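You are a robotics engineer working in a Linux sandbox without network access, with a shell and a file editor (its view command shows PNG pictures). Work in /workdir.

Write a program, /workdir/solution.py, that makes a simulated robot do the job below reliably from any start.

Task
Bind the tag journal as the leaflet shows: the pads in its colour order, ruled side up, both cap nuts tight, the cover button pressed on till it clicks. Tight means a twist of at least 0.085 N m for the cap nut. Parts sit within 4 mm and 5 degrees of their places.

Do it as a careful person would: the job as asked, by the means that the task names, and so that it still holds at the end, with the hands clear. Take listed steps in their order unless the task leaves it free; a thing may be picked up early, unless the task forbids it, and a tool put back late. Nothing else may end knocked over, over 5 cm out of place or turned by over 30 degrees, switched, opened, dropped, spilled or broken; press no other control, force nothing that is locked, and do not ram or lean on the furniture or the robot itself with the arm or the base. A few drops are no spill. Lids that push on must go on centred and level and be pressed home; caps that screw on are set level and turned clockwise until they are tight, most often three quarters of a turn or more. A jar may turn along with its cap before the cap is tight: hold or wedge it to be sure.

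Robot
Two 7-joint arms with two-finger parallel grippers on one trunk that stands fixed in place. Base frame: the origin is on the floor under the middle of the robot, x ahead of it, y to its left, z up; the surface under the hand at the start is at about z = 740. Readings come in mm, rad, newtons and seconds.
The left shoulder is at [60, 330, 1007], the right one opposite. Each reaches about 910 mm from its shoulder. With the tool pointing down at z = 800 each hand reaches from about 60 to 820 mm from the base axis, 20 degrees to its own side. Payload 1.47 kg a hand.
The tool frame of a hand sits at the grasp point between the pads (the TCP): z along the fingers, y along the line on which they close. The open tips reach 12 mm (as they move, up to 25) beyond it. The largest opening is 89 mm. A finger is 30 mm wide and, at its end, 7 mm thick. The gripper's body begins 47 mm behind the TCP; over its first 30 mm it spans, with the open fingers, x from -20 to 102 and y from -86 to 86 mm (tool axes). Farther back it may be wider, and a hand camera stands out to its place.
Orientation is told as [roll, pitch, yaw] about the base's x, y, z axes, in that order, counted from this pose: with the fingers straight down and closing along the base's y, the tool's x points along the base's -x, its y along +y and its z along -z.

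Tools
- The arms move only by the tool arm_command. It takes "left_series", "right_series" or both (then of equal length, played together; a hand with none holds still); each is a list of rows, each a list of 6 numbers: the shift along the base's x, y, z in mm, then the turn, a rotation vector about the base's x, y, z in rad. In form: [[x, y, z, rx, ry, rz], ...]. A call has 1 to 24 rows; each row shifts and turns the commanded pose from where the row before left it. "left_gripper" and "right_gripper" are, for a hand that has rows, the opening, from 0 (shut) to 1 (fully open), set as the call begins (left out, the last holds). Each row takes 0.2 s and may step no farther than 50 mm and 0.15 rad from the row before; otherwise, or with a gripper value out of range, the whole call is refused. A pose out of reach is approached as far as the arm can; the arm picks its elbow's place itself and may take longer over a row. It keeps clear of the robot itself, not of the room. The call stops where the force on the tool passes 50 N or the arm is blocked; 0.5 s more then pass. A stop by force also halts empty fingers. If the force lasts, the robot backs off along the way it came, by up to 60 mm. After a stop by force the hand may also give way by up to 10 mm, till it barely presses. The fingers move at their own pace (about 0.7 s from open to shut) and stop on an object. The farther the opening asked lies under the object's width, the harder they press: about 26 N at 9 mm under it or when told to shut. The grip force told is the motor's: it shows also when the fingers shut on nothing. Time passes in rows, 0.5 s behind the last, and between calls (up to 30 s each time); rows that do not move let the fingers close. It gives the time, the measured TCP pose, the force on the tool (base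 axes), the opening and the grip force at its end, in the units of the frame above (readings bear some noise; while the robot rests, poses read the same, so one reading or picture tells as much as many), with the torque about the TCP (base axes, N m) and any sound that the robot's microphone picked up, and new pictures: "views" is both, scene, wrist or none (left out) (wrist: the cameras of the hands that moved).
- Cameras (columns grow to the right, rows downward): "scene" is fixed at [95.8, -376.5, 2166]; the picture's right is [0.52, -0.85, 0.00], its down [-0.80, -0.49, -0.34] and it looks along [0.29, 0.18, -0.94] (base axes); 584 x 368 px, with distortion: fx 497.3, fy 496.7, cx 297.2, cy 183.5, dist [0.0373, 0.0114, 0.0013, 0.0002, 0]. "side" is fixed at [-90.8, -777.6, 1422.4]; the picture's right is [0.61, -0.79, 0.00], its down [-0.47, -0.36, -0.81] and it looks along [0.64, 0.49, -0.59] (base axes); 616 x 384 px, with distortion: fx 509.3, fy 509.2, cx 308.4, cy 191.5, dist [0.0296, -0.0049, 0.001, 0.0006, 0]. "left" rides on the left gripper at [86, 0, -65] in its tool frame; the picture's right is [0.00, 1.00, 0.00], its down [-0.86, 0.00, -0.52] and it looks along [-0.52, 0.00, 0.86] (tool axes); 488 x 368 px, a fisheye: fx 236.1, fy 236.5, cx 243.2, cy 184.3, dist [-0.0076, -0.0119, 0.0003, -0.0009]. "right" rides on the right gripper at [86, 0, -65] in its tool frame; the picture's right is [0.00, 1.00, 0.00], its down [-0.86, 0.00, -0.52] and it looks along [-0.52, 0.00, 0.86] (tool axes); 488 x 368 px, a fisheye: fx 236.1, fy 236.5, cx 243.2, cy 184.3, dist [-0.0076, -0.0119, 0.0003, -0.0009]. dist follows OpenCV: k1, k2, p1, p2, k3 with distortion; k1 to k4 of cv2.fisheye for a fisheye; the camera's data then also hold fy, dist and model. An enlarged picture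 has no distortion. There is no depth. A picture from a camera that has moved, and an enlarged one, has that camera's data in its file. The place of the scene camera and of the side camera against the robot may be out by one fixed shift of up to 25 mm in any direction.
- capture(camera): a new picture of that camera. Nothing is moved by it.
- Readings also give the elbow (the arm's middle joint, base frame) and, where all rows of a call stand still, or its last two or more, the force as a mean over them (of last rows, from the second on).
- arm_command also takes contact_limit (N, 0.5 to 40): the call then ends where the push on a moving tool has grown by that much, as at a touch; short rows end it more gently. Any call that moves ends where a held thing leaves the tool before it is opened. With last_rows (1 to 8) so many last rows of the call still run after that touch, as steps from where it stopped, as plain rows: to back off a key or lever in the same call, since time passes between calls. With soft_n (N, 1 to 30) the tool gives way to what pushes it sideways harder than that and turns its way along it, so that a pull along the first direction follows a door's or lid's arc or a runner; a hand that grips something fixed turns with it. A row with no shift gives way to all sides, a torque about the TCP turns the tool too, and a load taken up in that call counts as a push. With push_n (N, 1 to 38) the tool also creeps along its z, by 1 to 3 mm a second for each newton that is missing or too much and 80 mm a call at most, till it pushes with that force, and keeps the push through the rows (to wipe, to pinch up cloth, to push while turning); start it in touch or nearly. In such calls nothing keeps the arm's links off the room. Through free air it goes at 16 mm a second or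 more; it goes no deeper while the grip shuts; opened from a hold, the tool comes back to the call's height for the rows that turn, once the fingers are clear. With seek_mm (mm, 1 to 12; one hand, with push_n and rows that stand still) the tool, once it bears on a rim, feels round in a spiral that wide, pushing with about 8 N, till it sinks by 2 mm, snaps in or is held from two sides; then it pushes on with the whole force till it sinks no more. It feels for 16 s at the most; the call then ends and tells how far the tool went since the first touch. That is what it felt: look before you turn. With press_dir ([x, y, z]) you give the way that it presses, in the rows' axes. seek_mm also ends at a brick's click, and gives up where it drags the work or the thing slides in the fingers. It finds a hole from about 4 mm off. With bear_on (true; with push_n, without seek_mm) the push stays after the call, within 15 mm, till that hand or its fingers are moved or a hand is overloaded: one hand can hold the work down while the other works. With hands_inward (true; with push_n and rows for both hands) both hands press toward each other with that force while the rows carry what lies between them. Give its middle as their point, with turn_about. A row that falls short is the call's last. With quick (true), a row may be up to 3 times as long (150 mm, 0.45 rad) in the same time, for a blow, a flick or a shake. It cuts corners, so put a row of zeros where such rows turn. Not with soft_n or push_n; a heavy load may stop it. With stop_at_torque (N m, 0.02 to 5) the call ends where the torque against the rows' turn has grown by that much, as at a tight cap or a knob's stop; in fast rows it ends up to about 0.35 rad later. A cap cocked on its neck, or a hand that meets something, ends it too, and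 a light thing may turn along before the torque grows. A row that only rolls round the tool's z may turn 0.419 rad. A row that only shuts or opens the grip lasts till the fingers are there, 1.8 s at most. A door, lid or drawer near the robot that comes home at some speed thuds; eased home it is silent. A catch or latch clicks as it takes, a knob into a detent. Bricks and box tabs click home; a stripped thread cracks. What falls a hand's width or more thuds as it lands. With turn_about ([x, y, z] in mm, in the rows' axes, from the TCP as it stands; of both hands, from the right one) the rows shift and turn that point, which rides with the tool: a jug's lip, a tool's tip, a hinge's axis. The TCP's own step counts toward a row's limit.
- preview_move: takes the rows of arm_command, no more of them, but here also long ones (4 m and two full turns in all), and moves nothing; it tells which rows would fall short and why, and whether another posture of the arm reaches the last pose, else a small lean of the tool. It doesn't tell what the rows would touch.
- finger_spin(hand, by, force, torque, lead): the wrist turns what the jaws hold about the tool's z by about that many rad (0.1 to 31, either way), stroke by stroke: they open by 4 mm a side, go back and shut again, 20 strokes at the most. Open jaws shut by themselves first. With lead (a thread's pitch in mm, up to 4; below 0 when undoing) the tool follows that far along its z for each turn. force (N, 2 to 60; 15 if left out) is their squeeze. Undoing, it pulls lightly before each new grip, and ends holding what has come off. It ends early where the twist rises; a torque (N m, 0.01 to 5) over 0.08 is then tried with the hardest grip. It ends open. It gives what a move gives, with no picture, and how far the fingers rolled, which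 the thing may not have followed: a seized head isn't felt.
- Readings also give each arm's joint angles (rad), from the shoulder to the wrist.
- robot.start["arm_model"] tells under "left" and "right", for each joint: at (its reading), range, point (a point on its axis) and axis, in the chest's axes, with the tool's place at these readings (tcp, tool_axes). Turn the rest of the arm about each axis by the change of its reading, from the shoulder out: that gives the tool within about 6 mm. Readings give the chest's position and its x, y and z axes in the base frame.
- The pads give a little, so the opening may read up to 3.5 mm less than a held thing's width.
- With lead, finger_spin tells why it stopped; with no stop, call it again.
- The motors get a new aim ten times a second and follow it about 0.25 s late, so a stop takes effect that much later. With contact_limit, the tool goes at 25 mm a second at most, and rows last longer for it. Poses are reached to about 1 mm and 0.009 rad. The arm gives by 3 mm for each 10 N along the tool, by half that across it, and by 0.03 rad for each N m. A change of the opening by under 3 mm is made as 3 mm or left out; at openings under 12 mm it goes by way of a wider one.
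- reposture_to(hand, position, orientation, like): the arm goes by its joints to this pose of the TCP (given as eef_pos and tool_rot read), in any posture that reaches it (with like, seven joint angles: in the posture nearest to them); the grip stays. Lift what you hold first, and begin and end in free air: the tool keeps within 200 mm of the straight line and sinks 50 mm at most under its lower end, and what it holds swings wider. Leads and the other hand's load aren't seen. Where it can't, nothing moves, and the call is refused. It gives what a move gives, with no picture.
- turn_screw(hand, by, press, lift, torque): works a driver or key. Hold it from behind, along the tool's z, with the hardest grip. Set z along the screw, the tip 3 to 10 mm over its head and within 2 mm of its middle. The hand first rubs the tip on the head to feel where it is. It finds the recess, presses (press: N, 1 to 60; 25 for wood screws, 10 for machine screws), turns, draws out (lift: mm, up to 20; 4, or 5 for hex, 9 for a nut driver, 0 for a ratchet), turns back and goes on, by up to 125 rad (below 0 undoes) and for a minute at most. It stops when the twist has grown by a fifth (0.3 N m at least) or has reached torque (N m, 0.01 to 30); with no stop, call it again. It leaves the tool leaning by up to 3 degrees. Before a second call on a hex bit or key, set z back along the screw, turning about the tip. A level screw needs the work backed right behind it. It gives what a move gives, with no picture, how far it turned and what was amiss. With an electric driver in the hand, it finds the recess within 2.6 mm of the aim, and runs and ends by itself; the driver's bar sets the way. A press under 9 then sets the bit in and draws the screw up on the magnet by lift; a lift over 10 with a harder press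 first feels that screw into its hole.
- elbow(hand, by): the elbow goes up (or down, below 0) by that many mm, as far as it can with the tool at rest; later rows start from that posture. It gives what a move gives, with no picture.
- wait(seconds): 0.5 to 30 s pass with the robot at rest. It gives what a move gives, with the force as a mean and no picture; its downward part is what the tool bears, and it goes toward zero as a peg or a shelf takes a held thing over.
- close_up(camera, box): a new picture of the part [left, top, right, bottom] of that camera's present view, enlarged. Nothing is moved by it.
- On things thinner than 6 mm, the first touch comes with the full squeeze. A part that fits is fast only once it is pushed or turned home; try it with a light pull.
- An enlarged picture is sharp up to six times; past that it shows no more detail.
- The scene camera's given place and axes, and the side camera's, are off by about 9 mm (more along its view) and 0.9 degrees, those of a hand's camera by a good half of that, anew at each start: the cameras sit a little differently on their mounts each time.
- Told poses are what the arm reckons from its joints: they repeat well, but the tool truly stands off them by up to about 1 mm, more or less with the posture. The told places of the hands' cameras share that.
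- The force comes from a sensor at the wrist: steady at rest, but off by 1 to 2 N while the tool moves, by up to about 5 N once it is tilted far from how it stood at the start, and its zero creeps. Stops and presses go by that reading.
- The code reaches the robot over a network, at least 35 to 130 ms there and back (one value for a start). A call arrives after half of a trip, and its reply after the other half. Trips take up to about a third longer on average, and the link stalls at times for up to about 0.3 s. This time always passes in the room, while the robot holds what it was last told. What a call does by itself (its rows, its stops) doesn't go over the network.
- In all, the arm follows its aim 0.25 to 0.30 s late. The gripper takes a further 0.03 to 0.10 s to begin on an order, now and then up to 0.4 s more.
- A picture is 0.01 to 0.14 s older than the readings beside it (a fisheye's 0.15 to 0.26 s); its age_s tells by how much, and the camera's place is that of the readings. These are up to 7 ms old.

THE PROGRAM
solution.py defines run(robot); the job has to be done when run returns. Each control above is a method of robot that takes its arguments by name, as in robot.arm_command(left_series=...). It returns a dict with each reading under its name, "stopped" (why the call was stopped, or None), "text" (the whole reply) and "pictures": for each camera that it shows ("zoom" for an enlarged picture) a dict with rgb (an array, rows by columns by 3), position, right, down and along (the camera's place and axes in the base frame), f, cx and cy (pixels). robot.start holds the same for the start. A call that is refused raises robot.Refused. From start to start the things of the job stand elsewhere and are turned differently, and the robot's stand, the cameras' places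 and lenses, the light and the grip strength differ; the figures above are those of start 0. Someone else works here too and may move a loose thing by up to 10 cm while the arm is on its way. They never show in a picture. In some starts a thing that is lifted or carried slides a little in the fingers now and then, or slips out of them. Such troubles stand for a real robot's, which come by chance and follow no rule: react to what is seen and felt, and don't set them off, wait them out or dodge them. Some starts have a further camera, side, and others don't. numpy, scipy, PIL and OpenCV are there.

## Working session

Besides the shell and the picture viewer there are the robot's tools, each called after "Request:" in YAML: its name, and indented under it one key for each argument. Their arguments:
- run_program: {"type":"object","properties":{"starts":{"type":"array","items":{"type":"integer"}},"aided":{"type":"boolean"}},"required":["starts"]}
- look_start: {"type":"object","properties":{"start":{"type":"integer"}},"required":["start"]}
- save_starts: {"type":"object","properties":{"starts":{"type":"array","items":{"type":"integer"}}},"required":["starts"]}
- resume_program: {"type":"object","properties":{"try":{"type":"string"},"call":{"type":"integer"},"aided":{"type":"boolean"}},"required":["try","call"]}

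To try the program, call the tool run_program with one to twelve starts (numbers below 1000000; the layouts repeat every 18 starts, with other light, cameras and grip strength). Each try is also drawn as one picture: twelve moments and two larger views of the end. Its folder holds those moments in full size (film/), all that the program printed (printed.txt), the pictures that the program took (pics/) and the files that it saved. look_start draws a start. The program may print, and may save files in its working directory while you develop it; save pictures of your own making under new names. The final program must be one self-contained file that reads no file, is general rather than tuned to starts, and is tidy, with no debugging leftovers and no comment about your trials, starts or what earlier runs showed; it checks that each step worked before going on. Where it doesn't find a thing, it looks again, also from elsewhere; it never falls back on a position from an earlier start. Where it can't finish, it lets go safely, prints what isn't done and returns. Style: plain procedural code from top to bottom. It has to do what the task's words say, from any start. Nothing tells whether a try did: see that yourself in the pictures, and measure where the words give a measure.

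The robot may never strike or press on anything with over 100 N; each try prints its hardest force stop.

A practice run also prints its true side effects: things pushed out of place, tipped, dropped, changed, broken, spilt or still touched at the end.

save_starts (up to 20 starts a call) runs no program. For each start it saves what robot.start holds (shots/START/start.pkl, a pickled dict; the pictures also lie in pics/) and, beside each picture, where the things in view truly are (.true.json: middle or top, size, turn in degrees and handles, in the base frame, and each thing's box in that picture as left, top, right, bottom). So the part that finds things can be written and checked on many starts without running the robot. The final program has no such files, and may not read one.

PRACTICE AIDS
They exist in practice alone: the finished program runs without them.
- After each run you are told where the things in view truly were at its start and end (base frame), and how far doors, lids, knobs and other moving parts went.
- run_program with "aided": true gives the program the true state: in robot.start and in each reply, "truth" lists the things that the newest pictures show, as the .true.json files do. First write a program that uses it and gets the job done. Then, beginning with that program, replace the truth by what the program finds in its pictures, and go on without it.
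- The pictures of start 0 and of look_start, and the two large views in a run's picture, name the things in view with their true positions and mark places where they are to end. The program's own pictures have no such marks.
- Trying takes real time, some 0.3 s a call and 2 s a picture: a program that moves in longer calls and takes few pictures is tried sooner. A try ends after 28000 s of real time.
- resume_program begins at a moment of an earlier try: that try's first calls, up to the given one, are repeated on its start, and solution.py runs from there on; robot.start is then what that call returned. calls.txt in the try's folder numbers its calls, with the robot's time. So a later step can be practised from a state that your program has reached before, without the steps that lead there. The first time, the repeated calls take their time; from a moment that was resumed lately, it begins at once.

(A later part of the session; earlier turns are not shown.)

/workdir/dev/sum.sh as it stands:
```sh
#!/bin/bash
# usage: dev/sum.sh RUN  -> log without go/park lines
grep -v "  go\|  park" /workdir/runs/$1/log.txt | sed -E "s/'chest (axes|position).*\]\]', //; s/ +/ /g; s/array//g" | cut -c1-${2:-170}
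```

```bash
cd /workdir; sed -n 420,820p dev/sol.py
```

```text
    doubt = np.where(seen, np.hypot(0.5 * pixel + 0.05, 0.4 * wall), np.inf)
    return (points[strongest] - pic["position"]) @ pic["axes"], doubt


def fit(pics, line, pose, spread, slack, depth=0, mount_spread=(0,) * 6):
    """Lay an outline on the edges in the pictures. Gives its pose, the share that agrees and the camera's error."""
    spread = np.r_[spread, 0.1, mount_spread]
    free = spread > 0
    first = np.r_[pose, np.zeros(7)]
    state = first.copy()

    def misfit(change, soft):
        state[free] = first[free] + change * spread[free]
        gaps = []
        for pic, (sight, doubt) in zip(pics, traces):
            pic = remounted(pic, state[7:])
            eye, sight = local(state, pic["position"]), sight @ pic["axes"].T @ axes(state)
            hit = eye - sight * eye[2] / sight[:, 2:]
            gaps.append((((hit - line[:, :3]) * line[:, 3:]).sum(1) - state[6]) / doubt)
        gaps = np.concatenate(gaps)
        return np.r_[np.sign(gaps) * soft * np.sqrt(np.log1p((gaps / soft) ** 2)), 2 * change]

    change = np.zeros(free.sum())
    for reach, soft in ((slack, 4), (slack / 2, 2), (slack / 5, 1), (slack / 8, 1)):
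        traces = [trace(remounted(pic, state[7:]), line, state, depth, reach) for pic in pics]
        change = least_squares(misfit, change, args=[soft]).x
    traced = np.isfinite(np.concatenate([doubt for _, doubt in traces]))
    agree = traced & (np.abs(misfit(change, 100)[:len(traced)]) < 1.5)
    keep("fit", pics[0], line=line, more=pics[1:2], pose=pose, end=state[:6].copy(), agree=agree, spread=spread, slack=slack, depth=depth)  # dev
    return state[:6], agree.mean(), state[7:]


def clutter(pics, centre, half, step):
    """A grid of points on the table, and which of them are not seen to be bare."""
    points = grid([*centre[:2], TABLE], half, step)
    bare = [(np.linalg.norm(tones(pic, points), axis=-1) < 0.2) & in_view(pic, points) for pic in pics]
    return points, ~np.any(bare, 0)


def relief(pic, centre):
    """A grid of points round a part, each as high as what it shows: a plate on its rest, woodwork or the table."""
    points = grid(centre, 130, 1)
    tone = tones(pic, points)
    plate = np.any([np.linalg.norm(tone - colour, axis=-1) < 0.22 for colour in [RED, *SCENE["colours"]]], 0)
    bare = (np.linalg.norm(tone, axis=-1) < 0.2) & in_view(pic, points)
    points[..., 2] = np.where(bare, 0, np.where(plate, TABLE + 21, CRADLE_TOP))
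    return points


def blocked(ground, pose, width):
    """The share of the fingertips that would come down on something."""
    tips = place(pose, finger_points(width)[::4])
    rows, columns = np.round(tips[:, :2] - ground[0, 0, :2]).astype(int).clip(0, len(ground) - 1).T
    return (ground[rows, columns, 2] > tips[:, 2]).mean()


# The table, the leaflet and the journal

def survey(robot):
    """Take pictures of the whole table from above."""
    pics = []
    for hand, y, order in (("left", 150, 1), ("right", -550, 1), ("right", -200, -1)):
        for x, tilt in ((430, 0.25), (600, 0.35), (720, 0.55))[::order]:
            travel(robot, hand, viewpoint(hand, [x, y, 1100], 0, tilt), OPEN)
            pics.append(picture(robot, hand))
            keep("survey", pics[-1])  # dev
    SURVEY[:] = pics


def find_leaflet():
    """Pose of the middle of the leaflet's lower edge, where the table turns white."""
    best, pose = 0.12, None
    for pic, heading in itertools.product(SURVEY, np.radians(np.arange(-30, 31, 1.5))):
        if pic["position"][0] < 660:
            continue
        points = place(np.r_[850, -150, TABLE, heading, 0, 0], grid([0, 0, 0], 500, 2.5)[140:-140])
        light = np.log(sample(pic, points).mean(-1) + 2)
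        rise = np.clip(np.roll(light, -1, 0) - np.roll(light, 2, 0), -0.25, 0.25) * in_view(pic, points)
        score = cv2.filter2D(rise[2:-1], -1, np.r_[-np.ones(12), np.ones(169), -np.ones(12)][None]) / 169
        if score.max() > best:
            best = score.max()
            pose = np.r_[points[2:-1][np.unravel_index(score.argmax(), score.shape)], heading, 0, 0]
    log("leaflet", pose, best)  # dev
    if pose is None:
        raise Setback("the leaflet is not found")
    return pose


def read_leaflet(robot):
    """The pads that the leaflet's panels 2 to 8 put on, as (name, kind, colour)."""
    leaflet = SCENE["leaflet"]
    eye = place(leaflet, [min(-90, 730 - leaflet[0]), 0, 440])
    travel(robot, "right", viewpoint("right", eye, leaflet[3], 0.75))
    pic, face = picture(robot, "right"), leaflet + [0, 0, 0, 0, np.radians(60), 0]
    keep("read", pic, face=face)  # dev
    swatch = np.array([[0.7 * (a + b), 0.7 * (b - a), 0] for a in range(-14, 15, 2) for b in (-3, -1, 1, 3)])
    middles = np.array([[[232 - 88 * (k // 5), 165 - 81 * (k % 5), 0]] for k in range(1, 8)])
    best = -np.inf
    for shift in grid([0, 0, 0], 24, 2).reshape(-1, 3):
        level = np.log(sample(pic, place(face, middles + shift + swatch)) + 2)
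        tint = level - level.mean(-1, keepdims=True)
        usual = np.median(tint, 1, keepdims=True)
        score = (np.linalg.norm(usual, axis=-1) - np.linalg.norm(tint - usual, axis=-1)).mean()
        if score > best:
            paper = np.log(sample(pic, place(face, middles + shift + 0.4 * swatch + [16, 20, 0])) + 2)
            best, ink = score, np.median(level, 1) - np.median(paper, 1)
    colours = ink - 0.75 * ink.mean(1, keepdims=True) + 0.15
    log("read", best, colours.ravel())  # dev
    if min(np.linalg.norm(a - b) for a, b in itertools.combinations(colours, 2)) < 0.15:
        raise Setback("the leaflet's colours cannot be told apart")
    SCENE["colours"] = colours
    return [(f"pad {k + 1}", "pad", colour) for k, colour in enumerate(colours)]


def spot(pic, kind, colour, centre, half):
    """Candidates on table, cradle and journal, without the leaflet's drawings and the nuts that are on."""
    found = []
    for level in {resting(kind, place(SCENE["journal"], [0, y, 0]))[2] for y in (0, 40, 100)}:
        for score, pose in candidates(pic, kind, colour, [*centre[:2], level], half):
            sight = np.linspace(pose[:3], pic["position"], 60)
            borne = level in [resting(kind, point)[2] for point in grid(pose, 12, 12).reshape(-1, 3)]
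            hidden = journal_gap(sight)[sight[:, 2] < SCENE["journal"][2]].min(initial=9) < 3 and kind not in HOLES
            capped = any(np.linalg.norm(sight - post, axis=1).min() < 11 for post in CAPPED)
            if pose[0] > NEAREST and borne and not hidden and not capped and leaflet_gap(sight).min() > 5:
                found.append((score, pose))
    return found


def ranked(found, kind):
    """Candidates, the likeliest first and one to a place."""
    kept = []
    for score, pose in sorted(found, key=lambda option: -option[0]):
        if not is_near(pose, [other for _, other in kept], 0.5 * SIZES[kind][1] + 15):
            kept.append((score, pose))
    return kept


def sightings(kind, colour):
    """Where the survey shows something like this part."""
    return ranked([found for pic in SURVEY for found in spot(pic, kind, colour, pic["position"], 260)], kind)[:7]


def facing(pic, kind, pose):
    """The pose of a plate with x towards the end that has the holes."""
    marks = []
    for end in (HOLES[kind], -HOLES[kind]):
        right, between, left = (np.log(sample(pic, place(pose, grid([end, y, 0], 3, 1))) + 2) for y in (-18, 0, 18))
        marks.append(min(np.abs(side - np.median(between, (0, 1))).mean() for side in (left, right)))
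    log("facing", np.array(marks))  # dev
    return pose if marks[0] >= marks[1] else compose(pose, np.r_[0, 0, 0, np.pi, 0, 0])


def calibrate(robot, hand, pads):
    """Find how the hand's camera sits on its mount, from several views of one pad on its rest."""
    handy = SHOULDERS[hand][:2] * 0.6 + [480, 0]
    seen = [(colour, pose) for _, kind, colour in pads for _, pose in sightings(kind, colour)[:1]]
    for colour, pose in sorted(seen, key=lambda pad: np.linalg.norm(pad[1][:2] - handy))[:3]:
        pics, pose = [], np.r_[pose[:2], TABLE + 20, pose[3:]]
        for x, y, z, turn, tilt in ((0, 0, 190, 0, 0.25), (0, -60, 200, 1.57, 0.55), (0, 0, 190, 1.57, 0.2),
                                    (0, 0, 280, 0, 0.3), (70, 0, 200, 0, 0), (0, 0, 190, -1.57, 0.2),
                                    (0, 60, 200, -1.57, 0.55)):
            view = viewpoint(hand, place(pose, [x, y, z]), pose[3] + turn, tilt)
            if risk(hand, view, OPEN) < 1:
                travel(robot, hand, view)
                pics.append(picture(robot, hand, pose[:3], 100))
        found = candidates(pics[0], "pad", colour, pose[:3], 130) if len(pics) > 4 else []
        if found:
            pose = max(found, key=lambda option: option[0])[1]
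            rough, _, _ = fit(pics[:1], outline("pad")[:-48], pose, [10, 10, 10, 0.1, 0.02, 0.02], 10, 6)
            pose[3] = facing(pics[0], "pad", rough)[3]
            pose, agree, error = fit(pics, outline("pad"), pose, [10, 10, 0.3, 0.05, 0.01, 0.01], 18, 6,
                                     [5, 5, 5, 0.01, 0.01, 0.01])
            log("calibrate", hand, len(pics), pose, agree, error * [1, 1, 1, 1000, 1000, 1000])  # dev
            if agree > 0.8:
                LENS[hand] = dict(remounted(LENS[hand], error), error=error)
                SURVEY[:] = [remounted(pic, error) if pic["hand"] == hand else pic for pic in SURVEY]
                return
    raise Setback(f"the {hand} camera could not be checked against a pad")


def find_pin(robot, kind, point, half):
    """Where a post or the cover's stud stands, seen from straight above."""
    for height in (66, 50, 80, 66):
        travel(robot, "right", viewpoint("right", np.r_[point[:2], TRAVEL + height], 0, 0))
        pic, points = picture(robot, "right", point, half + 6), grid(point, half + 4, 0.2)
        score = rings(pic, points, RIMS[kind])[20:-20, 20:-20]
        rough = points[20:-20, 20:-20][np.unravel_index(score.argmax(), score.shape)]
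        pose, agree, _ = fit([pic], outline(kind), np.r_[rough, 0, 0, 0], [1, 1, 0, 0, 0, 0], 1.2)
        log("pin", kind, pose[:3], score.max(), agree)  # dev
        if score.max() > 0.5 and agree > 0.7:
            if np.linalg.norm(pose[:2] - point[:2]) < 3:
                return pose[:3]
            point = pose[:3]
    raise Setback(f"the {kind} is not seen")


def find_posts(robot, half=5):
    """Measure the journal's pose: between its two posts, on top of what is bound so far."""
    journal = SCENE["journal"]
    right, left = [find_pin(robot, "post", np.r_[place(journal, [0, y, 0])[:2], POST_TOP - 2], half) for y in (-18, 18)]
    if abs(np.linalg.norm(left - right) - 36) > 1:
        raise Setback("the posts are not seen clearly")
    journal[:2] = (right + left)[:2] / 2
    journal[3] = np.arctan2(right[0] - left[0], left[1] - right[1])
    log("journal", journal, np.linalg.norm(left - right))  # dev


def warmth(pose):
    """How warm in colour the survey shows the surroundings of a board."""
    pic = min(SURVEY, key=lambda pic: np.linalg.norm(pic["position"][:2] - pose[:2]))
    offsets = grid([0, 0, 0], 100, 4)
    beside = (np.abs(np.abs(offsets[..., 1]) - 38) < 4) & (np.abs(offsets[..., 0]) < 75)
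    return np.median(tones(pic, place(pose, offsets))[beside] @ [1, 0, -1])


def find_journal(robot):
    """The back board is the red board that has the cradle's wood and brass all round it."""
    SCENE["journal"] = UNSEEN
    boards = [pose for _, pose in sightings("cover", RED)]
    if not boards:
        raise Setback("the back board is not found")
    board = max(boards, key=warmth)
    SCENE["journal"] = np.r_[place(board, [HOLES["cover"], 0, 0])[:2], BOARD_TOP, board[3], 0, 0]
    find_posts(robot, 12)


def get_ready(robot):
    """Look round, read the leaflet, check the cameras and find the journal. Gives the pads in order."""
    survey(robot)
    SCENE["leaflet"] = find_leaflet()
    pads = read_leaflet(robot)
    for hand in ("left", "right"):
        if not LENS[hand]["error"].any():
            calibrate(robot, hand, pads)
    SCENE["leaflet"] = find_leaflet()
    find_journal(robot)
    return pads


# Finding a part

def brass_patch(pic, rough):
    """The middle of a patch of brass as wide as a nut, or None; a grid of points there and which show brass."""
    points = grid(rough, 18, 0.2)
    level = cv2.GaussianBlur(np.log(sample(pic, points) + 2), (0, 0), 1)
    brass = cv2.morphologyEx((level[..., 1] - level[..., 2] > 0.5).astype(np.uint8), cv2.MORPH_CLOSE, np.ones((5, 5)))
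    cv2.drawContours(brass, cv2.findContours(brass, cv2.RETR_EXTERNAL, cv2.CHAIN_APPROX_SIMPLE)[0], -1, 1, -1)
    inside = cv2.distanceTransform(np.pad(brass, 1), cv2.DIST_L2, 5)[1:-1, 1:-1] * 0.2
    log("blob", inside.max())  # dev
    middle = points[inside > inside.max() - 0.5].mean(0) if 5.8 < inside.max() < 10 else None
    return middle, points, brass > 0


def nut_stance(pics, rough):
    """Whether a nut stands, lies (its knurls show, x towards the cap) or is upturned, and its rough pose."""
    middle, points, brass = brass_patch(pics[0], rough)
    if middle is None:
        return None, None
    pose, distance = np.r_[middle, 0, 0, 0], np.linalg.norm(points - middle, axis=-1)
    light = cv2.GaussianBlur(np.log(sample(pics[0], points)[..., 1] + 2), (0, 0), 1)
    gx, gy = np.gradient(light - cv2.GaussianBlur(light, (0, 0), 5), 0.2)
    stripes = ((gx + 1j * gy) ** 2)[distance < 4.5].mean()
    hollow = light[(distance > 3.5) & (distance < 5.5)].mean() - light[distance < 2].mean()
    kind = "lying nut" if abs(stripes) > 0.013 else "upturned nut" if hollow > 0.22 else "nut"
    if kind == "lying nut":
        pose[3] = np.angle(-stripes) / 2
        x, y, _ = np.moveaxis(local(pose, points), -1, 0)
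        brass &= distance < 10
        x -= np.percentile(x[brass], [1, 99]).mean()
        ahead, behind = (brass[(np.abs(x - end) < 0.6) & (np.abs(y) > 4)].sum() for end in (5.2, -5.2))
        log("ends", ahead, behind)  # dev
        pose[3] += np.pi * (ahead > behind)
    other = brass_patch(pics[1], middle)[0] if len(pics) > 1 else None
    if other is not None:
        base = (pics[1]["position"] - pics[0]["position"])[:2]
        parallax = (middle - other)[:2] @ base / (base @ base)
        pose[:3] += (pics[0]["position"] - middle) * parallax / (1 + parallax)
    pose[2] = max(pose[2], TABLE + 7) + SIZES[kind][2] - 7
    log("stance", kind, abs(stripes), hollow, pose)  # dev
    return kind, pose


def is_ruled(pic, pose):
    """Whether fine lines run across the face of a pad."""
    face = np.log(sample(pic, place(pose, grid([0, 0, 0], 20, 0.25))).mean(-1) + 2)
    fine = (face - cv2.GaussianBlur(face, (0, 0), 4))[8:-8, 8:-8]
    return fine.mean(1).std() > 1.6 * fine.mean(0).std()


def measure(pics, kind, rough):
    """The kind and the pose of the part in close-ups from above, or None if they do not show one."""
    if kind == "nut":
        keep("stance", pics[0], more=pics[1:], rough=rough)  # dev
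        kind, rough = nut_stance(pics, rough)
        if kind != "nut":
            return kind and (kind, rough)
    if kind in HOLES:
        line, spread, slack, depth = outline(kind)[:-48], [5, 5, 10, 0.1, 0.1, 0.1], SIZES[kind][0] / 30 + 3, SIZES[kind][2]
    else:
        line, spread, slack, depth = outline(kind), [5, 5, 10, 0, 0, 0], 2, 0
    fits = []
    leaning = [(10, 0.4, 0), (10, -0.4, 0), (15, 0.7, 0), (0, 0, 0.4), (0, 0, -0.4)] * (kind in HOLES)
    for rise, tilt, roll in [(0, 0, 0), (8, 0, 0), (-8, 0, 0), (16, 0, 0), *leaning]:
        pose, agree, _ = fit(pics[:1], line, rough + [0, 0, rise, 0, tilt, roll], spread, slack, depth)
        if len(pics) > 1:
            pose, both, _ = fit(pics, line, pose, spread, slack, depth)
            agree = (agree + both) / 2
        fits.append((pose, agree))
        if agree > 0.85:
            break
    pose, agree = max(fits, key=lambda result: result[1])
    log("measure", kind, pose, np.array([f[1] for f in fits]))  # dev
    if kind == "pad" and agree > 0.6 and not is_ruled(pics[0], pose):
        raise Setback("its ruled side is not up")
    if kind == "strip" and abs(pose[4]) < 0.2:
        pose[4] = 0
    if kind in HOLES:
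        return (kind, facing(pics[0], kind, pose)) if agree > 0.6 else None
    pose[2] = max(pose[2], TABLE + SIZES[kind][2])
    if kind == "button" and 0.55 < agree < 0.85 and clutter(SURVEY, pose, 20, 2)[1].mean() > 0.1:
        return "leaning button", np.r_[pose[:2], rough[2] + 4, 0, 0, 0]
    return (kind, pose) if agree > (0.55 if kind == "button" else 0.6) else None


def inspect(robot, part, guess):
    """Look closely where a part is thought to be.

    Gives its kind, its pose and a picture, or else None; and the places round about that look like it.
    """
    _, kind, colour = part
    large = kind in ("pad", "cover")
    point = resting(kind, guess)
    left, right = (np.linalg.norm(point[:2] - shoulder[:2]) for shoulder in SHOULDERS.values())
    hand = "right" if right < max(left, 700) else "left"
    heading = bearing(hand, point)
    if large:
        heading += wrap(2 * (guess[3] - heading)) / 2
    if not go_above(robot, hand, point, 195 if large else 165, heading):
        return None, []
    pic = picture(robot, hand)
    keep("wide", pic, part=part, point=point)  # dev
    found = ranked([(score - np.linalg.norm(pose[:2] - point[:2]) / 400, pose)
                    for score, pose in spot(pic, kind, colour, point, 200 if large else 140)], kind)
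    log("inspect", part[0], point, [np.r_[f[:4], c] for c, f in found[:3]])  # dev
    rough = next((pose for _, pose in found if is_near(pose, [point], 12)), None)
    if rough is None:
        return None, found
    pics = [picture(robot, hand, rough[:3], 88 if large else 42)]
    aside = place(np.r_[rough[:3], heading, 0, 0], [-15, 50, 0])
    if kind in ("strip", "nut") and go_above(robot, hand, aside, 165, heading):
        pics.append(picture(robot, hand, rough[:3], 42))
    result = measure(pics, kind, rough)
    return result and (*result, pic), found


def locate(robot, part):
    """Follow the leads to a part, then what the survey shows, then a new survey; the likeliest place first."""
    name, kind, colour = part
    places = [(2, pose) for pose in LEADS[name]]
    for source, looks in (("leads", 4), ("survey", 7), ("new survey", 16)):
        if source == "new survey":
            survey(robot)
            places, VISITED[:] = [], []
        if source != "leads":
            places += sightings(kind, colour)
        for _ in range(looks):
            places = [(score, pose) for score, pose in places if not is_near(pose, VISITED, 10)]
            if not places:
                break
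            VISITED.append(max(places, key=lambda option: option[0])[1])
            result, others = inspect(robot, part, VISITED[-1])
            if result:
                LEADS[name], VISITED[:] = [result[1]], []
                return result
            places += others
    raise Setback("it is not found")


# Handling a part

def grasps(kind, pose, pic):
    """Ways to take a part, as (cost, hand, hand's pose, part's kind and pose, whether it can go straight on)."""
    if kind == "strip":
        yield from grasps("crosswise strip", compose(pose, np.r_[0, 0, 0, np.pi / 2, 0, 0]), pic)
    length, width, height = SIZES[kind]
    usual, above = HOLDS[kind]
    if kind in HOLES and (pose[2] > TABLE + 23 or abs(pose[5]) > 0.15):
        above = 1.8
    ground, crowding = relief(pic, pose), 4 if length == width else 10
    rolled = 10 * (abs(pose[5]) > 0.32 and pose[2] < TABLE + 30)
    turns = np.radians(np.arange(-180, 180, 15 if length == width else 180))
    shifts = [(tilt, usual) for tilt in (0, 0.3, 0.45, 0.6, 0.75, 0.9, 1.05)]
    shifts += [(0, side * ahead) for side in (-1, 1) for ahead in ((24, 60, 71) if length > 100 else (12,))]
    for hand, turn, (tilt, ahead) in itertools.product(SHOULDERS, turns, shifts):
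        turned = compose(pose, np.r_[0, 0, 0, turn, 0, 0])
        askew = bool(turn) and kind in ("pad", "cover", "lying nut")
        corner = min(15, 2 / np.tan(tilt)) if tilt else 15 - ahead
        fingertip = compose(turned, np.r_[-corner, 0, above - height, 0, tilt, 0])
        grasp = compose(fingertip, np.r_[15, 0, tip(width), 0, 0, 0])
        twist = wrap(grasp[3] - bearing(hand, grasp))
        grasp[3] = bearing(hand, grasp) + twist
```

```bash
cd /workdir; sed -n 820,1210p dev/sol.py
```

```text
        grasp[3] = bearing(hand, grasp) + twist
        plain = tilt == 0 and ahead == usual and not askew
        direct = plain and hand == "right" and (kind in HOLES or kind in RIMS)
        cost = (risk(hand, grasp, width + 12) + strain(hand, lifted(hand, grasp)) + 2 * tilt + 0.1 * abs(twist)
                + askew * (1 + 2 * abs(np.sin(2 * turn))) + (not plain) + (not direct) + (hand == "left")
                + crowding * blocked(ground, grasp, width + 12) + abs(ahead) / 200 + rolled)
        yield cost, hand, grasp, kind, pose if askew else turned, direct


def way_out(kind, pose, pic):
    """The shift that takes a part to the freest place near by, with room for the fingers."""
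    length, width, _ = SIZES[kind]
    points, busy = clutter([pic, *SURVEY], pose, 170, 3)
    x, y, _ = np.moveaxis(local(np.r_[pose[:4], 0, 0], points), -1, 0)
    weight = busy * ((np.abs(x) > length / 2 + 4) | (np.abs(y) > width / 2 + 4)) + 3 * (beside_journal(points) < 22)
    x, y, weight = x[weight > 0], y[weight > 0], weight[weight > 0]
    options = []
    for distance, angle in itertools.product((18, 30, 45, 60, 80), np.radians(np.arange(0, 360, 22.5))):
        dx, dy = distance * np.cos(angle), distance * np.sin(angle)
        covered = [(np.abs(x - k * dx) < length / 2) & (np.abs(y - k * dy) < width / 2) for k in (0.25, 0.5, 0.75, 1)]
        fingers = (np.abs(x - dx) < 26) & (np.abs(y - dy) < width / 2 + 22)
        shift = axes([0, 0, 0, pose[3], 0, 0]) @ [dx, dy, 0]
        outward = max(0, pose[0] - 700) * shift[0] / 40
        options.append((weight @ (np.any(covered, 0) + covered[-1] * 1.0 + 3 * fingers) + distance / 2 + outward, shift))
    return min(options, key=lambda option: option[0])[1]


def draw_clear(robot, kind, part, pic):
    """Slide a part away from what keeps the fingers from its sides, with shut fingers on its middle."""
    options, shift = [], way_out(kind, part, pic)
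    for hand, tilt, turn in itertools.product(SHOULDERS, (0, 0.45, 0.75, 1), (0, -0.8, 0.8, -1.6, 1.6)):
        pose = compose(np.r_[part[:3], bearing(hand, part) + turn, tilt, 0], np.r_[15 * (tilt > 0), 0, tip(0), 0, 0, 0])
        cost = risk(hand, pose, 0) + risk(hand, pose + np.r_[shift, 0, 0, 0], 0)
        options.append((cost + tilt + abs(turn) / 10 + (hand == "left"), hand, pose))
    cost, hand, pose = min(options, key=lambda option: option[0])
    if cost == np.inf:
        raise Setback("it is out of reach")
    travel(robot, hand, raised(pose, 40), 0)
    go(robot, hand, raised(pose, -15), touch=4)
    if told(hand)[2] > pose[2] + 7:
        raise Setback("the fingers do not get down to it")
    rows = [[0.0] * 6] * 2 + [(np.r_[shift, 0, 0, 0] / 16).tolist()] * 16
    note(hand, robot.arm_command(**{hand + "_series": rows}, push_n=6, press_dir=[0, 0, -1]))
    log("draw", pose, shift, told(hand), NOW["stopped"])  # dev
    go(robot, hand, raised(AIM[hand], 30))


def push_along(robot, kind, part, pic):
    """Push a plate lengthwise on its rest, so that one end comes to stand out from its neighbour."""
    length, width, height = SIZES[kind]
    ground, options = relief(pic, part), []
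    for hand, side, turn in itertools.product(SHOULDERS, (-1, 1), (0, np.pi)):
        twist = wrap(part[3] + turn - bearing(hand, part))
        end = np.r_[place(part, [-side * length / 2, 0, -height]), bearing(hand, part) + twist, 0, 0]
        along = side * np.r_[np.cos(part[3]), np.sin(part[3]), 0, 0, 0, 0]
        pose, grasp = raised(end - 21 * along, tip(24)), raised(end + (length + 12) * along, tip(width))
        cost = (risk(hand, pose, 24) + risk(hand, grasp, width + 12) + 0.1 * abs(twist) + (hand == "left")
                + 10 * blocked(ground, pose, 24) + 20 * blocked(ground, grasp, width + 12))
        options.append((cost, hand, pose, along))
    cost, hand, pose, along = min(options, key=lambda option: option[0])
    if cost == np.inf:
        raise Setback("it is out of reach")
    travel(robot, hand, raised(pose, 40), 24, still=1)
    go(robot, hand, pose, touch=4)
    log("push along", pose, along[:2], cost, told(hand)[2] - pose[2])  # dev
    go(robot, hand, raised(AIM[hand] + 31 * along, 0.5), touch=8)
    go(robot, hand, AIM[hand] - 4 * along, raised(AIM[hand] - 4 * along, 30))


def make_room(robot, kind, part, pic):
    """Shift a part that the fingers cannot get round."""
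    on_rest = kind in ("pad", "cover") and part[2] > TABLE + 12 and beside_journal(part[:3]) > 60
    (push_along if on_rest else draw_clear)(robot, kind, part, pic)


def pick_up(robot, hand, kind, pose, grasp, pic):
    width = SIZES[kind][1]
    FAILED.append(grasp)
    travel(robot, hand, raised(grasp, 50), width + 12, still=1)
    go(robot, hand, grasp, touch=5)
    short = told(hand)[2] - grasp[2]
    if short < 2.5 or kind not in HOLES:
        go(robot, hand, raised(AIM[hand], 1.0 * (short > 1.5)), width=width - 9, still=4)
    log("pick", kind, hand, grasp, short, NOW[hand + "_width"])  # dev
    if abs(NOW[hand + "_width"] - width) > 3.5:
        go(robot, hand, width=max(width + 12, NOW[hand + "_width"] + 4), still=3)
        go(robot, hand, raised(AIM[hand], 30))
        if short > 1 and kind in ("pad", "cover") and beside_journal(pose[:3]) > 0:
            make_room(robot, kind, pose, pic)
        raise Setback("the fingers did not close on it")
    FAILED.pop()
    HELD[hand] = kind, compose(inverse(told(hand)), pose)


def holds(hand):
    return hand in HELD and NOW[hand + "_width"] > SIZES[HELD[hand][0]][1] - 4


def let_go(robot, hand):
    go(robot, hand, raised(AIM[hand], 0.5))
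    go(robot, hand, width=NOW[hand + "_width"] + 10, still=3)
    del HELD[hand]
    go(robot, hand, raised(AIM[hand], 25))
    go(robot, hand, lifted(hand, AIM[hand]), width=OPEN)


def put_aside(robot, hand):
    """Set the held part down on a free part of the table, tipping a toppled nut over. Gives its pose there."""
    kind, held = HELD[hand]
    tilt = np.clip(-held[4] * np.cos(held[3]), -0.3, 1.1)
    if kind.endswith(" nut") and abs(wrap(held[3])) + abs(held[4]) < 0.15:
        tilt = 1.1
    points, busy = clutter(SURVEY, [440, -100], 240, 4)
    room = cv2.distanceTransform(np.pad(~busy, 1).astype(np.uint8), cv2.DIST_L2, 5)[1:-1, 1:-1] * 4
    lowest = 15 * np.sin(abs(tilt)) + tip(SIZES[kind][1]) * np.cos(tilt)
    wanted = min(room.max(), 100 if SIZES[kind][0] > 100 or tilt > 1 else 60)
    options = []
    for spot, gap in zip(points[::5, ::5].reshape(-1, 3), room[::5, ::5].ravel()):
        for heading in (-1.9, -1.4, -0.7, 0, 0.7, 1.4) if gap > 0.6 * wanted else ():
            pose = np.r_[spot[:2], TABLE + lowest, heading, tilt, 0]
            pose[:2] -= (axes(pose) @ held[:3])[:2]
            cost = (risk(hand, pose, 60) + strain("right", np.r_[pose[:3], wrap(heading + held[3]), 0, 0])
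                    + max(0, wanted - gap) / 10 + np.linalg.norm(pose[:2] - AIM[hand][:2]) / 400
                    + (hand == "left") * max(0, -40 - spot[1]) / 20 + max(0, 340 - spot[0]) / 40
                    + 0.4 * abs(abs(heading - bearing(hand, spot)) - 1.3 * (tilt > 0.2)) + is_near(pose, FAILED, 30))
            options.append((cost, pose))
    _, pose = min(options, key=lambda option: option[0])
    FAILED.append(pose)
    travel(robot, hand, raised(pose, 30), still=1)
    go(robot, hand, raised(pose, -2), touch=4)
    log("aside", hand, pose, told(hand)[2] - pose[2])  # dev
    FAILED.pop()
    let_go(robot, hand)
    return compose(pose, held)


def in_hand(robot):
    """Look how the part sits in the right hand, where it may have slid."""
    kind, expected = HELD["right"]
    plate, hand, line = kind in HOLES, told("right"), outline(kind)
    if plate:
        x, y, _ = place(expected, line[:, :3]).T
        line = line[(x > 25) | (np.abs(y) < 24) & (x > -15)]
    pose = compose(hand, expected)
    pic = picture(robot, "right", place(pose, [HOLES.get(kind, 0), 0, 0]), 40 if plate else 20)
    fits = []
    for x, z, tilt in ((0, 0, 0), (0, -4, 0), (0, 4, 0), (5, 0, 0), (-5, 0, 0), (0, 0, 0.1), (0, 0, -0.1)):
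        fits.append(fit([pic], line, compose(pose, np.r_[x, 0, z, 0, tilt, 0]), [2, 2, 2, 0.03 * plate, 0.1, 0.02],
                        4 if plate else 2, SIZES[kind][2] * plate))
        if fits[-1][1] > 0.75:
            break
    pose, agree, _ = max(fits, key=lambda result: result[1])
    held = compose(inverse(hand), pose)
    log("in hand", kind, held, held - expected, np.array([f[1] for f in fits]))  # dev
    if agree < 0.6 or abs(held[4]) > (0.3 if plate else 0.15):
        raise Setback("it does not sit in the fingers as it should")
    HELD["right"] = kind, held


def set_on(robot, target, point, pin_top):
    """Bring the held part over the pins and lower it, most exactly at the given point of its underside.

    Gives how far above the target it comes to bear, or minus infinity if it meets nothing.
    """
    kind, held = HELD["right"]
    hover = raised(target, pin_top + 5 - place(target, point)[2])
    above = compose(raised(hover, 10), inverse(held * BETWEEN_JAWS))
    if kind in ("pad", "cover") and beside_journal(AIM["right"][:3]) > 0:
        travel(robot, "right", above - np.r_[160 * axes(target)[:, 0], 0, 0, 0], still=0)
    travel(robot, "right", above)
    if kind != "button":
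        in_hand(robot)
    held = HELD["right"][1] * BETWEEN_JAWS
    if kind in RIMS:
        held = np.r_[place(held, point) - point, 0, 0, 0]
    for _ in range(5):
        go(robot, "right", compose(hover, inverse(held)))
        reached = compose(told("right"), held)
        miss = place(reached, point) - place(target, point)
        if np.linalg.norm(miss[:2]) < 0.35 and abs(reached[3] - target[3]) < 0.012:
            break
    log("line up", miss, reached[3:] - target[3:])  # dev
    go(robot, "right", raised(AIM["right"], -miss[2] - 5), still=0, touch=4)
    height = (place(compose(told("right"), held), point) - place(target, point))[2]
    log("lower", height, NOW["stopped"] is not None)  # dev
    return height if NOW["stopped"] else -np.inf


# The steps of the leaflet

def seat(kind):
    """The pose that the next plate has when it is threaded on the posts."""
    return compose(SCENE["journal"], np.r_[-HOLES[kind], 0, SIZES[kind][2], 0, 0, 0])


def is_seated(kind, pose):
    holes = [[HOLES[kind], y, 0] for y in (-18, 18)]
    miss = place(pose, holes) - place(seat(kind), holes)
    return np.abs(miss[:, :2]).max() < 2.5 and np.abs(miss[:, 2]).max() < 4


def thread_plate(robot, kind):
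    """Lower a pad, the cover or the strip over the posts and let go."""
    for nudge in NUDGES:
        target = seat(kind) + [*nudge, 0, 0, 0, 0]
        height = set_on(robot, target, np.array([HOLES[kind], 0, -SIZES[kind][2]]), POST_TOP)
        if -5 < height < POST_TOP - SCENE["journal"][2] - 5:
            return let_go(robot, "right")
        find_posts(robot)
    raise Setback("its holes do not go over the posts")


def square_up(robot):
    """Close the jaws on the sides of the stack, so that its plates lie straight."""
    grasp = np.r_[place(SCENE["journal"], [-62, 0, 0])[:2], BOARD_TOP + 3 + tip(56), SCENE["journal"][3], 0, 0]
    travel(robot, "right", raised(grasp, 75), 78, still=1)
    go(robot, "right", grasp, touch=5)
    go(robot, "right", width=53, still=4)
    log("square", grasp, told("right"), NOW["right_width"], NOW["right_wrist_force"])  # dev
    go(robot, "right", width=78, still=3)


def set_nut(robot, post):
    """Stand the held cap nut on its post, and press it down lightly before letting go."""
    for attempt, nudge in enumerate(NUDGES):
        target = np.r_[post[:2] + nudge, POST_TOP - 4 + 13, 0, 0, 0]
        if -5 < set_on(robot, target, np.array([0, 0, -13]), POST_TOP) < 2.2 + 0.3 * attempt:
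            note("right", robot.arm_command(right_series=[[0.0] * 6] * 6, push_n=5))
            log("nut pushed", told("right"), NOW["right_wrist_force"])  # dev
            go(robot, "right", width=22, still=3)
            del HELD["right"]
            return
        post[:] = find_pin(robot, "post", post, 5)
    raise Setback("it does not go on its post")


def spin_nut(robot, grasp, turn, twist):
    """Turn a nut clockwise, by so much at the most. Tells whether it has reached the twist."""
    go(robot, "right", np.r_[grasp[:3], AIM["right"][3], 0, 0], width=22)
    stopped = note("right", robot.finger_spin(hand="right", by=turn, force=15, torque=twist, lead=0.8))["stopped"] or ""
    log("spin", twist, told("right"), NOW["right_grip_force"], NOW["text"].split("\n")[-3:])  # dev
    if "on nothing" in stopped or NOW["right_width"] < 16:
        raise Setback("the fingers lost it")
    return "torque asked for" in stopped


def tighten_nut(robot, post):
    """Screw the nut on its post down till it is tight, and look that it sits on the strip."""
    down = np.r_[post[:2], SCENE["journal"][2] + 13, 0, 0, 0]
    grasp = raised(down, 4 - 13 + tip(14))
    if np.linalg.norm(AIM["right"][:3] - grasp[:3]) > 15:
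        travel(robot, "right", raised(grasp, 30), 26, still=1)
        go(robot, "right", grasp, touch=5)
    if not any(spin_nut(robot, grasp, 12, TIGHT) for _ in range(8)):
        raise Setback("it does not get tight")
    spin_nut(robot, grasp, 2, SNUG)
    go(robot, "right", np.r_[post[:2], down[2] + 20, AIM["right"][3], 0, 0], width=26, still=4)
    pose, agree, _ = fit([picture(robot, "right", down[:3], 20)], outline("nut"), down, [1, 1, 4, 0, 0, 0], 2)
    log("seated nut", pose - down, agree)  # dev
    if agree < 0.5 or abs(pose[2] - down[2] + 0.5) > 3:
        raise Setback("it is not down on the strip")
    CAPPED.append(post)


def press_button(robot, stud):
    """Press the held button on the cover's stud till it clicks, or else holds against a light pull."""
    if set_on(robot, np.r_[stud[:2], stud[2] - 3 + 8.5, 0, 0, 0], np.array([0, 0, -8.5]), stud[2] + 1) < -5:
        stud[:] = find_pin(robot, "stud", stud, 8)
        raise Setback("it does not meet the stud")
    heard = NOW["text"]
    for push in ({"push_n": 13}, {"push_n": 20, "seek_mm": 5}, {"push_n": 30}):
        heard += note("right", robot.arm_command(right_series=[[0.0] * 6] * 8, **push))["text"]
        log("push", push, told("right"), NOW["text"].split("\n")[-2:])  # dev
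        if re.search("heard:.*(snap|click)", heard):
            return let_go(robot, "right")
    pressed = AIM["right"]
    go(robot, "right", raised(pressed, 23), still=4)
    log("pull", NOW["right_wrist_force"])  # dev
    if NOW["right_wrist_force"][2] > -2.5:
        raise Setback("it does not click")
    go(robot, "right", pressed, touch=8)
    let_go(robot, "right")


def find_target(robot, kind):
    """Measure what the next part goes on: both posts, the next bare post or the stud."""
    if kind == "button":
        return find_pin(robot, "stud", place(SCENE["journal"], [-97, 0, -1]), 8)
    if kind == "nut":
        if not CAPPED:
            square_up(robot)
        return find_pin(robot, "post", np.r_[place(SCENE["journal"], [0, -18 if CAPPED else 18, 0])[:2], POST_TOP - 2], 5)
    return find_posts(robot)


def fit_part(robot, part, pin):
    """Fetch a part, by way of the table in front if the right hand cannot take it as it is, and put it on."""
    for _ in range(8):
        joints = NOW["right_joint angles"]
        if abs(joints[0]) > 1.6 or joints[5] < 0:
            park(robot, "right")
        kind, pose, pic = locate(robot, part)
        if kind in HOLES and is_seated(kind, pose):
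            log("seated", kind, pose - seat(kind))  # dev
            SCENE["journal"][2] += SIZES[kind][2]
            return
        if kind == "nut" and np.linalg.norm(pose[:2] - pin[:2]) < 6:
            return tighten_nut(robot, np.r_[pose[:2], pin[2]])
        cost, hand, grasp, kind, pose, direct = min(grasps(kind, pose, pic), key=lambda option: option[0])
        log("grasp", kind, cost, hand, grasp, direct)  # dev
        if cost > 10:
            make_room(robot, kind, pose, pic)
            continue
        pick_up(robot, hand, kind, pose, grasp, pic)
        if not direct:
            LEADS[part[0]][0] = put_aside(robot, hand)
            park(robot, hand)
        elif kind in HOLES:
            thread_plate(robot, kind)
            LEADS[part[0]][0] = seat(kind)
        elif kind == "button":
            return press_button(robot, pin)
        else:
            set_nut(robot, pin)
            LEADS[part[0]][0] = np.r_[pin, 0, 0, 0]
            return tighten_nut(robot, pin)
    raise Setback("it could not be brought to its place")


def clear_hands(robot, name):
    """Put down what is held, note where a part was left or lost, and take the hands away."""
    for hand in SHOULDERS:
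        try:
            if holds(hand):
                LEADS[name].insert(0, put_aside(robot, hand))
        finally:
            if hand in HELD and not holds(hand):
                LEADS[name].insert(0, AIM[hand])
                del HELD[hand]
            if hand not in HELD and NOW[hand + "_grip_force"] > 3:
                go(robot, hand, width=NOW[hand + "_width"] + 10, still=3)
            park(robot, hand)


def persist(robot, name, step, *arguments):
    """Try a step till it works, getting the hands clear after each setback."""
    LEADS.setdefault(name, [])
    for attempt in range(12):
        try:
            if attempt:
                clear_hands(robot, name)
            return step(robot, *arguments)
        except (Setback, robot.Refused) as setback:
            print(f"{name}: {setback}")
            log("SETBACK", name, setback)  # dev
    raise Setback(name)


def run(robot):
    for hand in SHOULDERS:
        note(hand, robot.start)
        lens = prepared(robot.start["pictures"][hand])
        LENS[hand] = dict(lens, position=local(AIM[hand], lens["position"]), axes=axes(AIM[hand]).T @ lens["axes"],
                          error=np.zeros(6))
    todo = [("pads", "pad", None), ("cover", "cover", RED), ("strip", "strip", BLACK),
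            ("first cap nut", "nut", BRASS), ("second cap nut", "nut", BRASS), ("button", "button", None)]
    try:
        persist(robot, "start", clear_hands, "start")
        todo[:1] = persist(robot, "looking round", get_ready)
        while todo:
            name, kind, _ = todo[0]
            checkpoint(todo)  # dev
            pin = persist(robot, name, find_target, kind)
            persist(robot, name, fit_part, todo[0], pin)
            del todo[0]
        print("The journal is bound.")
    except Setback:
        print("Not done:", ", ".join(name for name, _, _ in todo))
    try:
        persist(robot, "end", clear_hands, "end")
    except Setback:
        print("The hands could not be taken clear.")
```

```bash
cd /workdir; cat dev/s.sh dev/g.sh dev/st.py dev/kept.py dev/x_drop3.py; ls runs/040_start9; grep -n "SETBACK" runs/040_start9/log.txt | tail -20
```

```text
#!/bin/bash
# usage: dev/s.sh RUN t0 t1 [width] -> short log in a time window
/workdir/dev/sum.sh $1 200 | awk -v a=$2 -v b=$3 '$1>=a && $1<=b' | grep -v "facing\|pin post\|journal\|blob\|line up\|ends" | sed 's/\. /  /g; s/ -0\b/ 0/g; s/\([0-9][0-9]\)\.[0-9]*/\1/g; s/[][(),]/ /g; s/  */ /g' | cut -c1-${4:-120}
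#!/bin/bash
# usage: dev/g.sh RUN t0 t1 -> log with moves in a time window
awk -v a=$2 -v b=$3 '$1>=a && $1<=b' /workdir/runs/$1/log.txt | grep -v "facing\|pin post\|journal\|blob\|ends" | sed -E 's/(go (right|left) \[[^]]*\]) \[[^]]*\]/\1/; s/(park (right|left)).*/\1/; s/None//; s/stopped in row [0-9]+ \((right|left) hand\): the force on the tool changed.*was asked[^[]*/TOUCH/' | sed 's/\. /  /g; s/ -0\b/ 0/g; s/[][(),]/ /g; s/  */ /g' | cut -c1-${4:-140}
import sys; sys.path.insert(0,'/workdir/dev')
from kept import *
import pickle
def state(run,name):
    f=open(f"/workdir/runs/{run}/state.pkl","rb")
    while True:
        d=pickle.load(f)
        if d["todo"][0][0]==name: break
    for k in ("AIM","LENS","WHITE","LEADS","SCENE","NOW"): getattr(sol,k).update(d[k])
    sol.CAPPED[:]=d["CAPPED"]; sol.FAILED[:]=d["FAILED"]
    sol.SURVEY[:]=[dict(p,rgb=p["rgb"].astype(np.float32)) for p in pickle.load(open(f"/workdir/runs/{run}/survey.pkl","rb"))]
    SCENE["colours"] = [c for _, k, c in pickle.load(open(f"/workdir/runs/{run}/state.pkl", "rb"))["todo"] if k == "pad"]
    return d["todo"]
import pickle,glob,cv2,numpy as np,sys,re
sys.path.insert(0,'/workdir/dev')
import sol
from sol import *
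from show import sheet
sol.log=lambda *a:None; sol.keep=lambda *a,**k:None
np.set_printoptions(suppress=True, linewidth=220, precision=2)
def load(run,f=None):
    fp=open(f'/workdir/runs/{run}/kept.pkl' if '/' not in run else run,'rb'); out=[]
    while True:
        try: d=pickle.load(fp)
        except Exception: return out
        if f is None or f(d):
            d['pic']['rgb']=(cv2.imdecode(d['pic']['rgb'],1)/d['pic']['white']).astype(np.float32); out.append(d)
            for p in d.get('more',[]): p['rgb']=(cv2.imdecode(p['rgb'],1)/p['white']).astype(np.float32)
def draw(p,line=None,pose=None,ag=None):
    im=np.clip(p['rgb']*110/max(np.median(p['rgb']),35),0,255).astype(np.uint8).copy()
    if line is not None:
        for k,(u,v) in enumerate(project(p,place(pose,line[:,:3]))):
            if abs(u)+abs(v)<5000: cv2.circle(im,(int(round(u*8)),int(round(v*8))),8,(0,255,0) if ag is None or ag[k] else (255,0,0),-1,cv2.LINE_AA,3)
    return im
def show(D,cols=5,size=380,out='/workdir/tmp/m.png'):
    sheet([draw(d['pic'],d.get('line'),d.get('end'),d.get('agree')) for d in D],cols,size,out,[f"{d['tag']} {d['t']:.0f} "+(f"{d['agree'].mean():.2f}" if 'agree' in d else '') for d in D],norm=False)
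if __name__=='__main__':
    a,b=float(sys.argv[2]),float(sys.argv[3]); show(load(sys.argv[1],lambda d:a<=d['t']<=b and (len(sys.argv)<5 or eval(sys.argv[4]))))

_go, DROPPED, LASTHELD = go, {}, [None]
RNG = np.random.default_rng()
def go(robot, hand, *goals, **kw):
    if hand in HELD and len(goals) > 4 and HELD[hand] is not LASTHELD[0]:
        LASTHELD[0] = HELD[hand]
        kind = HELD[hand][0]
        key = (SCENE["journal"][2], len(CAPPED))
        if DROPPED.get(key, 0) < (1 if kind in ("pad",) else 2) and RNG.random() < 0.85:
            DROPPED[key] = DROPPED.get(key, 0) + 1
            far = 135 if kind in ("pad", "cover") else 250
            good = [k for k, g in enumerate(goals) if 15 < np.linalg.norm(g[:2] - AIM[hand][:2]) < far]
            if good:
                k = RNG.choice(good)
                f = RNG.random()
                _go(robot, hand, *goals[:k], goals[k] * f + goals[max(k - 1, 0)] * (1 - f), still=0)
                log("DROP", kind, told(hand))
                _go(robot, hand, raised(AIM[hand], 0.1), width=NOW[hand + "_width"] + 6, still=2)
                NOW[hand + "_width"] = 0
                raise Setback("forced drop")
    return _go(robot, hand, *goals, **kw)
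calls.txt
film
film.png
kept.pkl
log.txt
pics
printed.txt
solution.py
state.pkl
survey.pkl
524:700 SETBACK strip the fingers did not close on it
558:758 SETBACK strip stopped in row 19 (right hand): the held thing left the tool
577:786 SETBACK strip the fingers did not close on it
633:864 SETBACK first cap nut forced drop
655:895 SETBACK first cap nut forced drop
699:1112 SETBACK second cap nut forced drop
717:1135 SETBACK second cap nut forced drop
737:1164 SETBACK second cap nut the fingers did not close on it
853:1498 SETBACK button forced drop
866:1519 SETBACK button the fingers did not close on it
879:1540 SETBACK button the fingers did not close on it
893:1563 SETBACK button forced drop
910:1588 SETBACK button the fingers did not close on it
923:1610 SETBACK button the fingers did not close on it
936:1631 SETBACK button the fingers did not close on it
949:1650 SETBACK button the fingers did not close on it
962:1670 SETBACK button the fingers did not close on it
975:1690 SETBACK button the fingers did not close on it
988:1711 SETBACK button the fingers did not close on it
1001:1733 SETBACK button the fingers did not close on it
```

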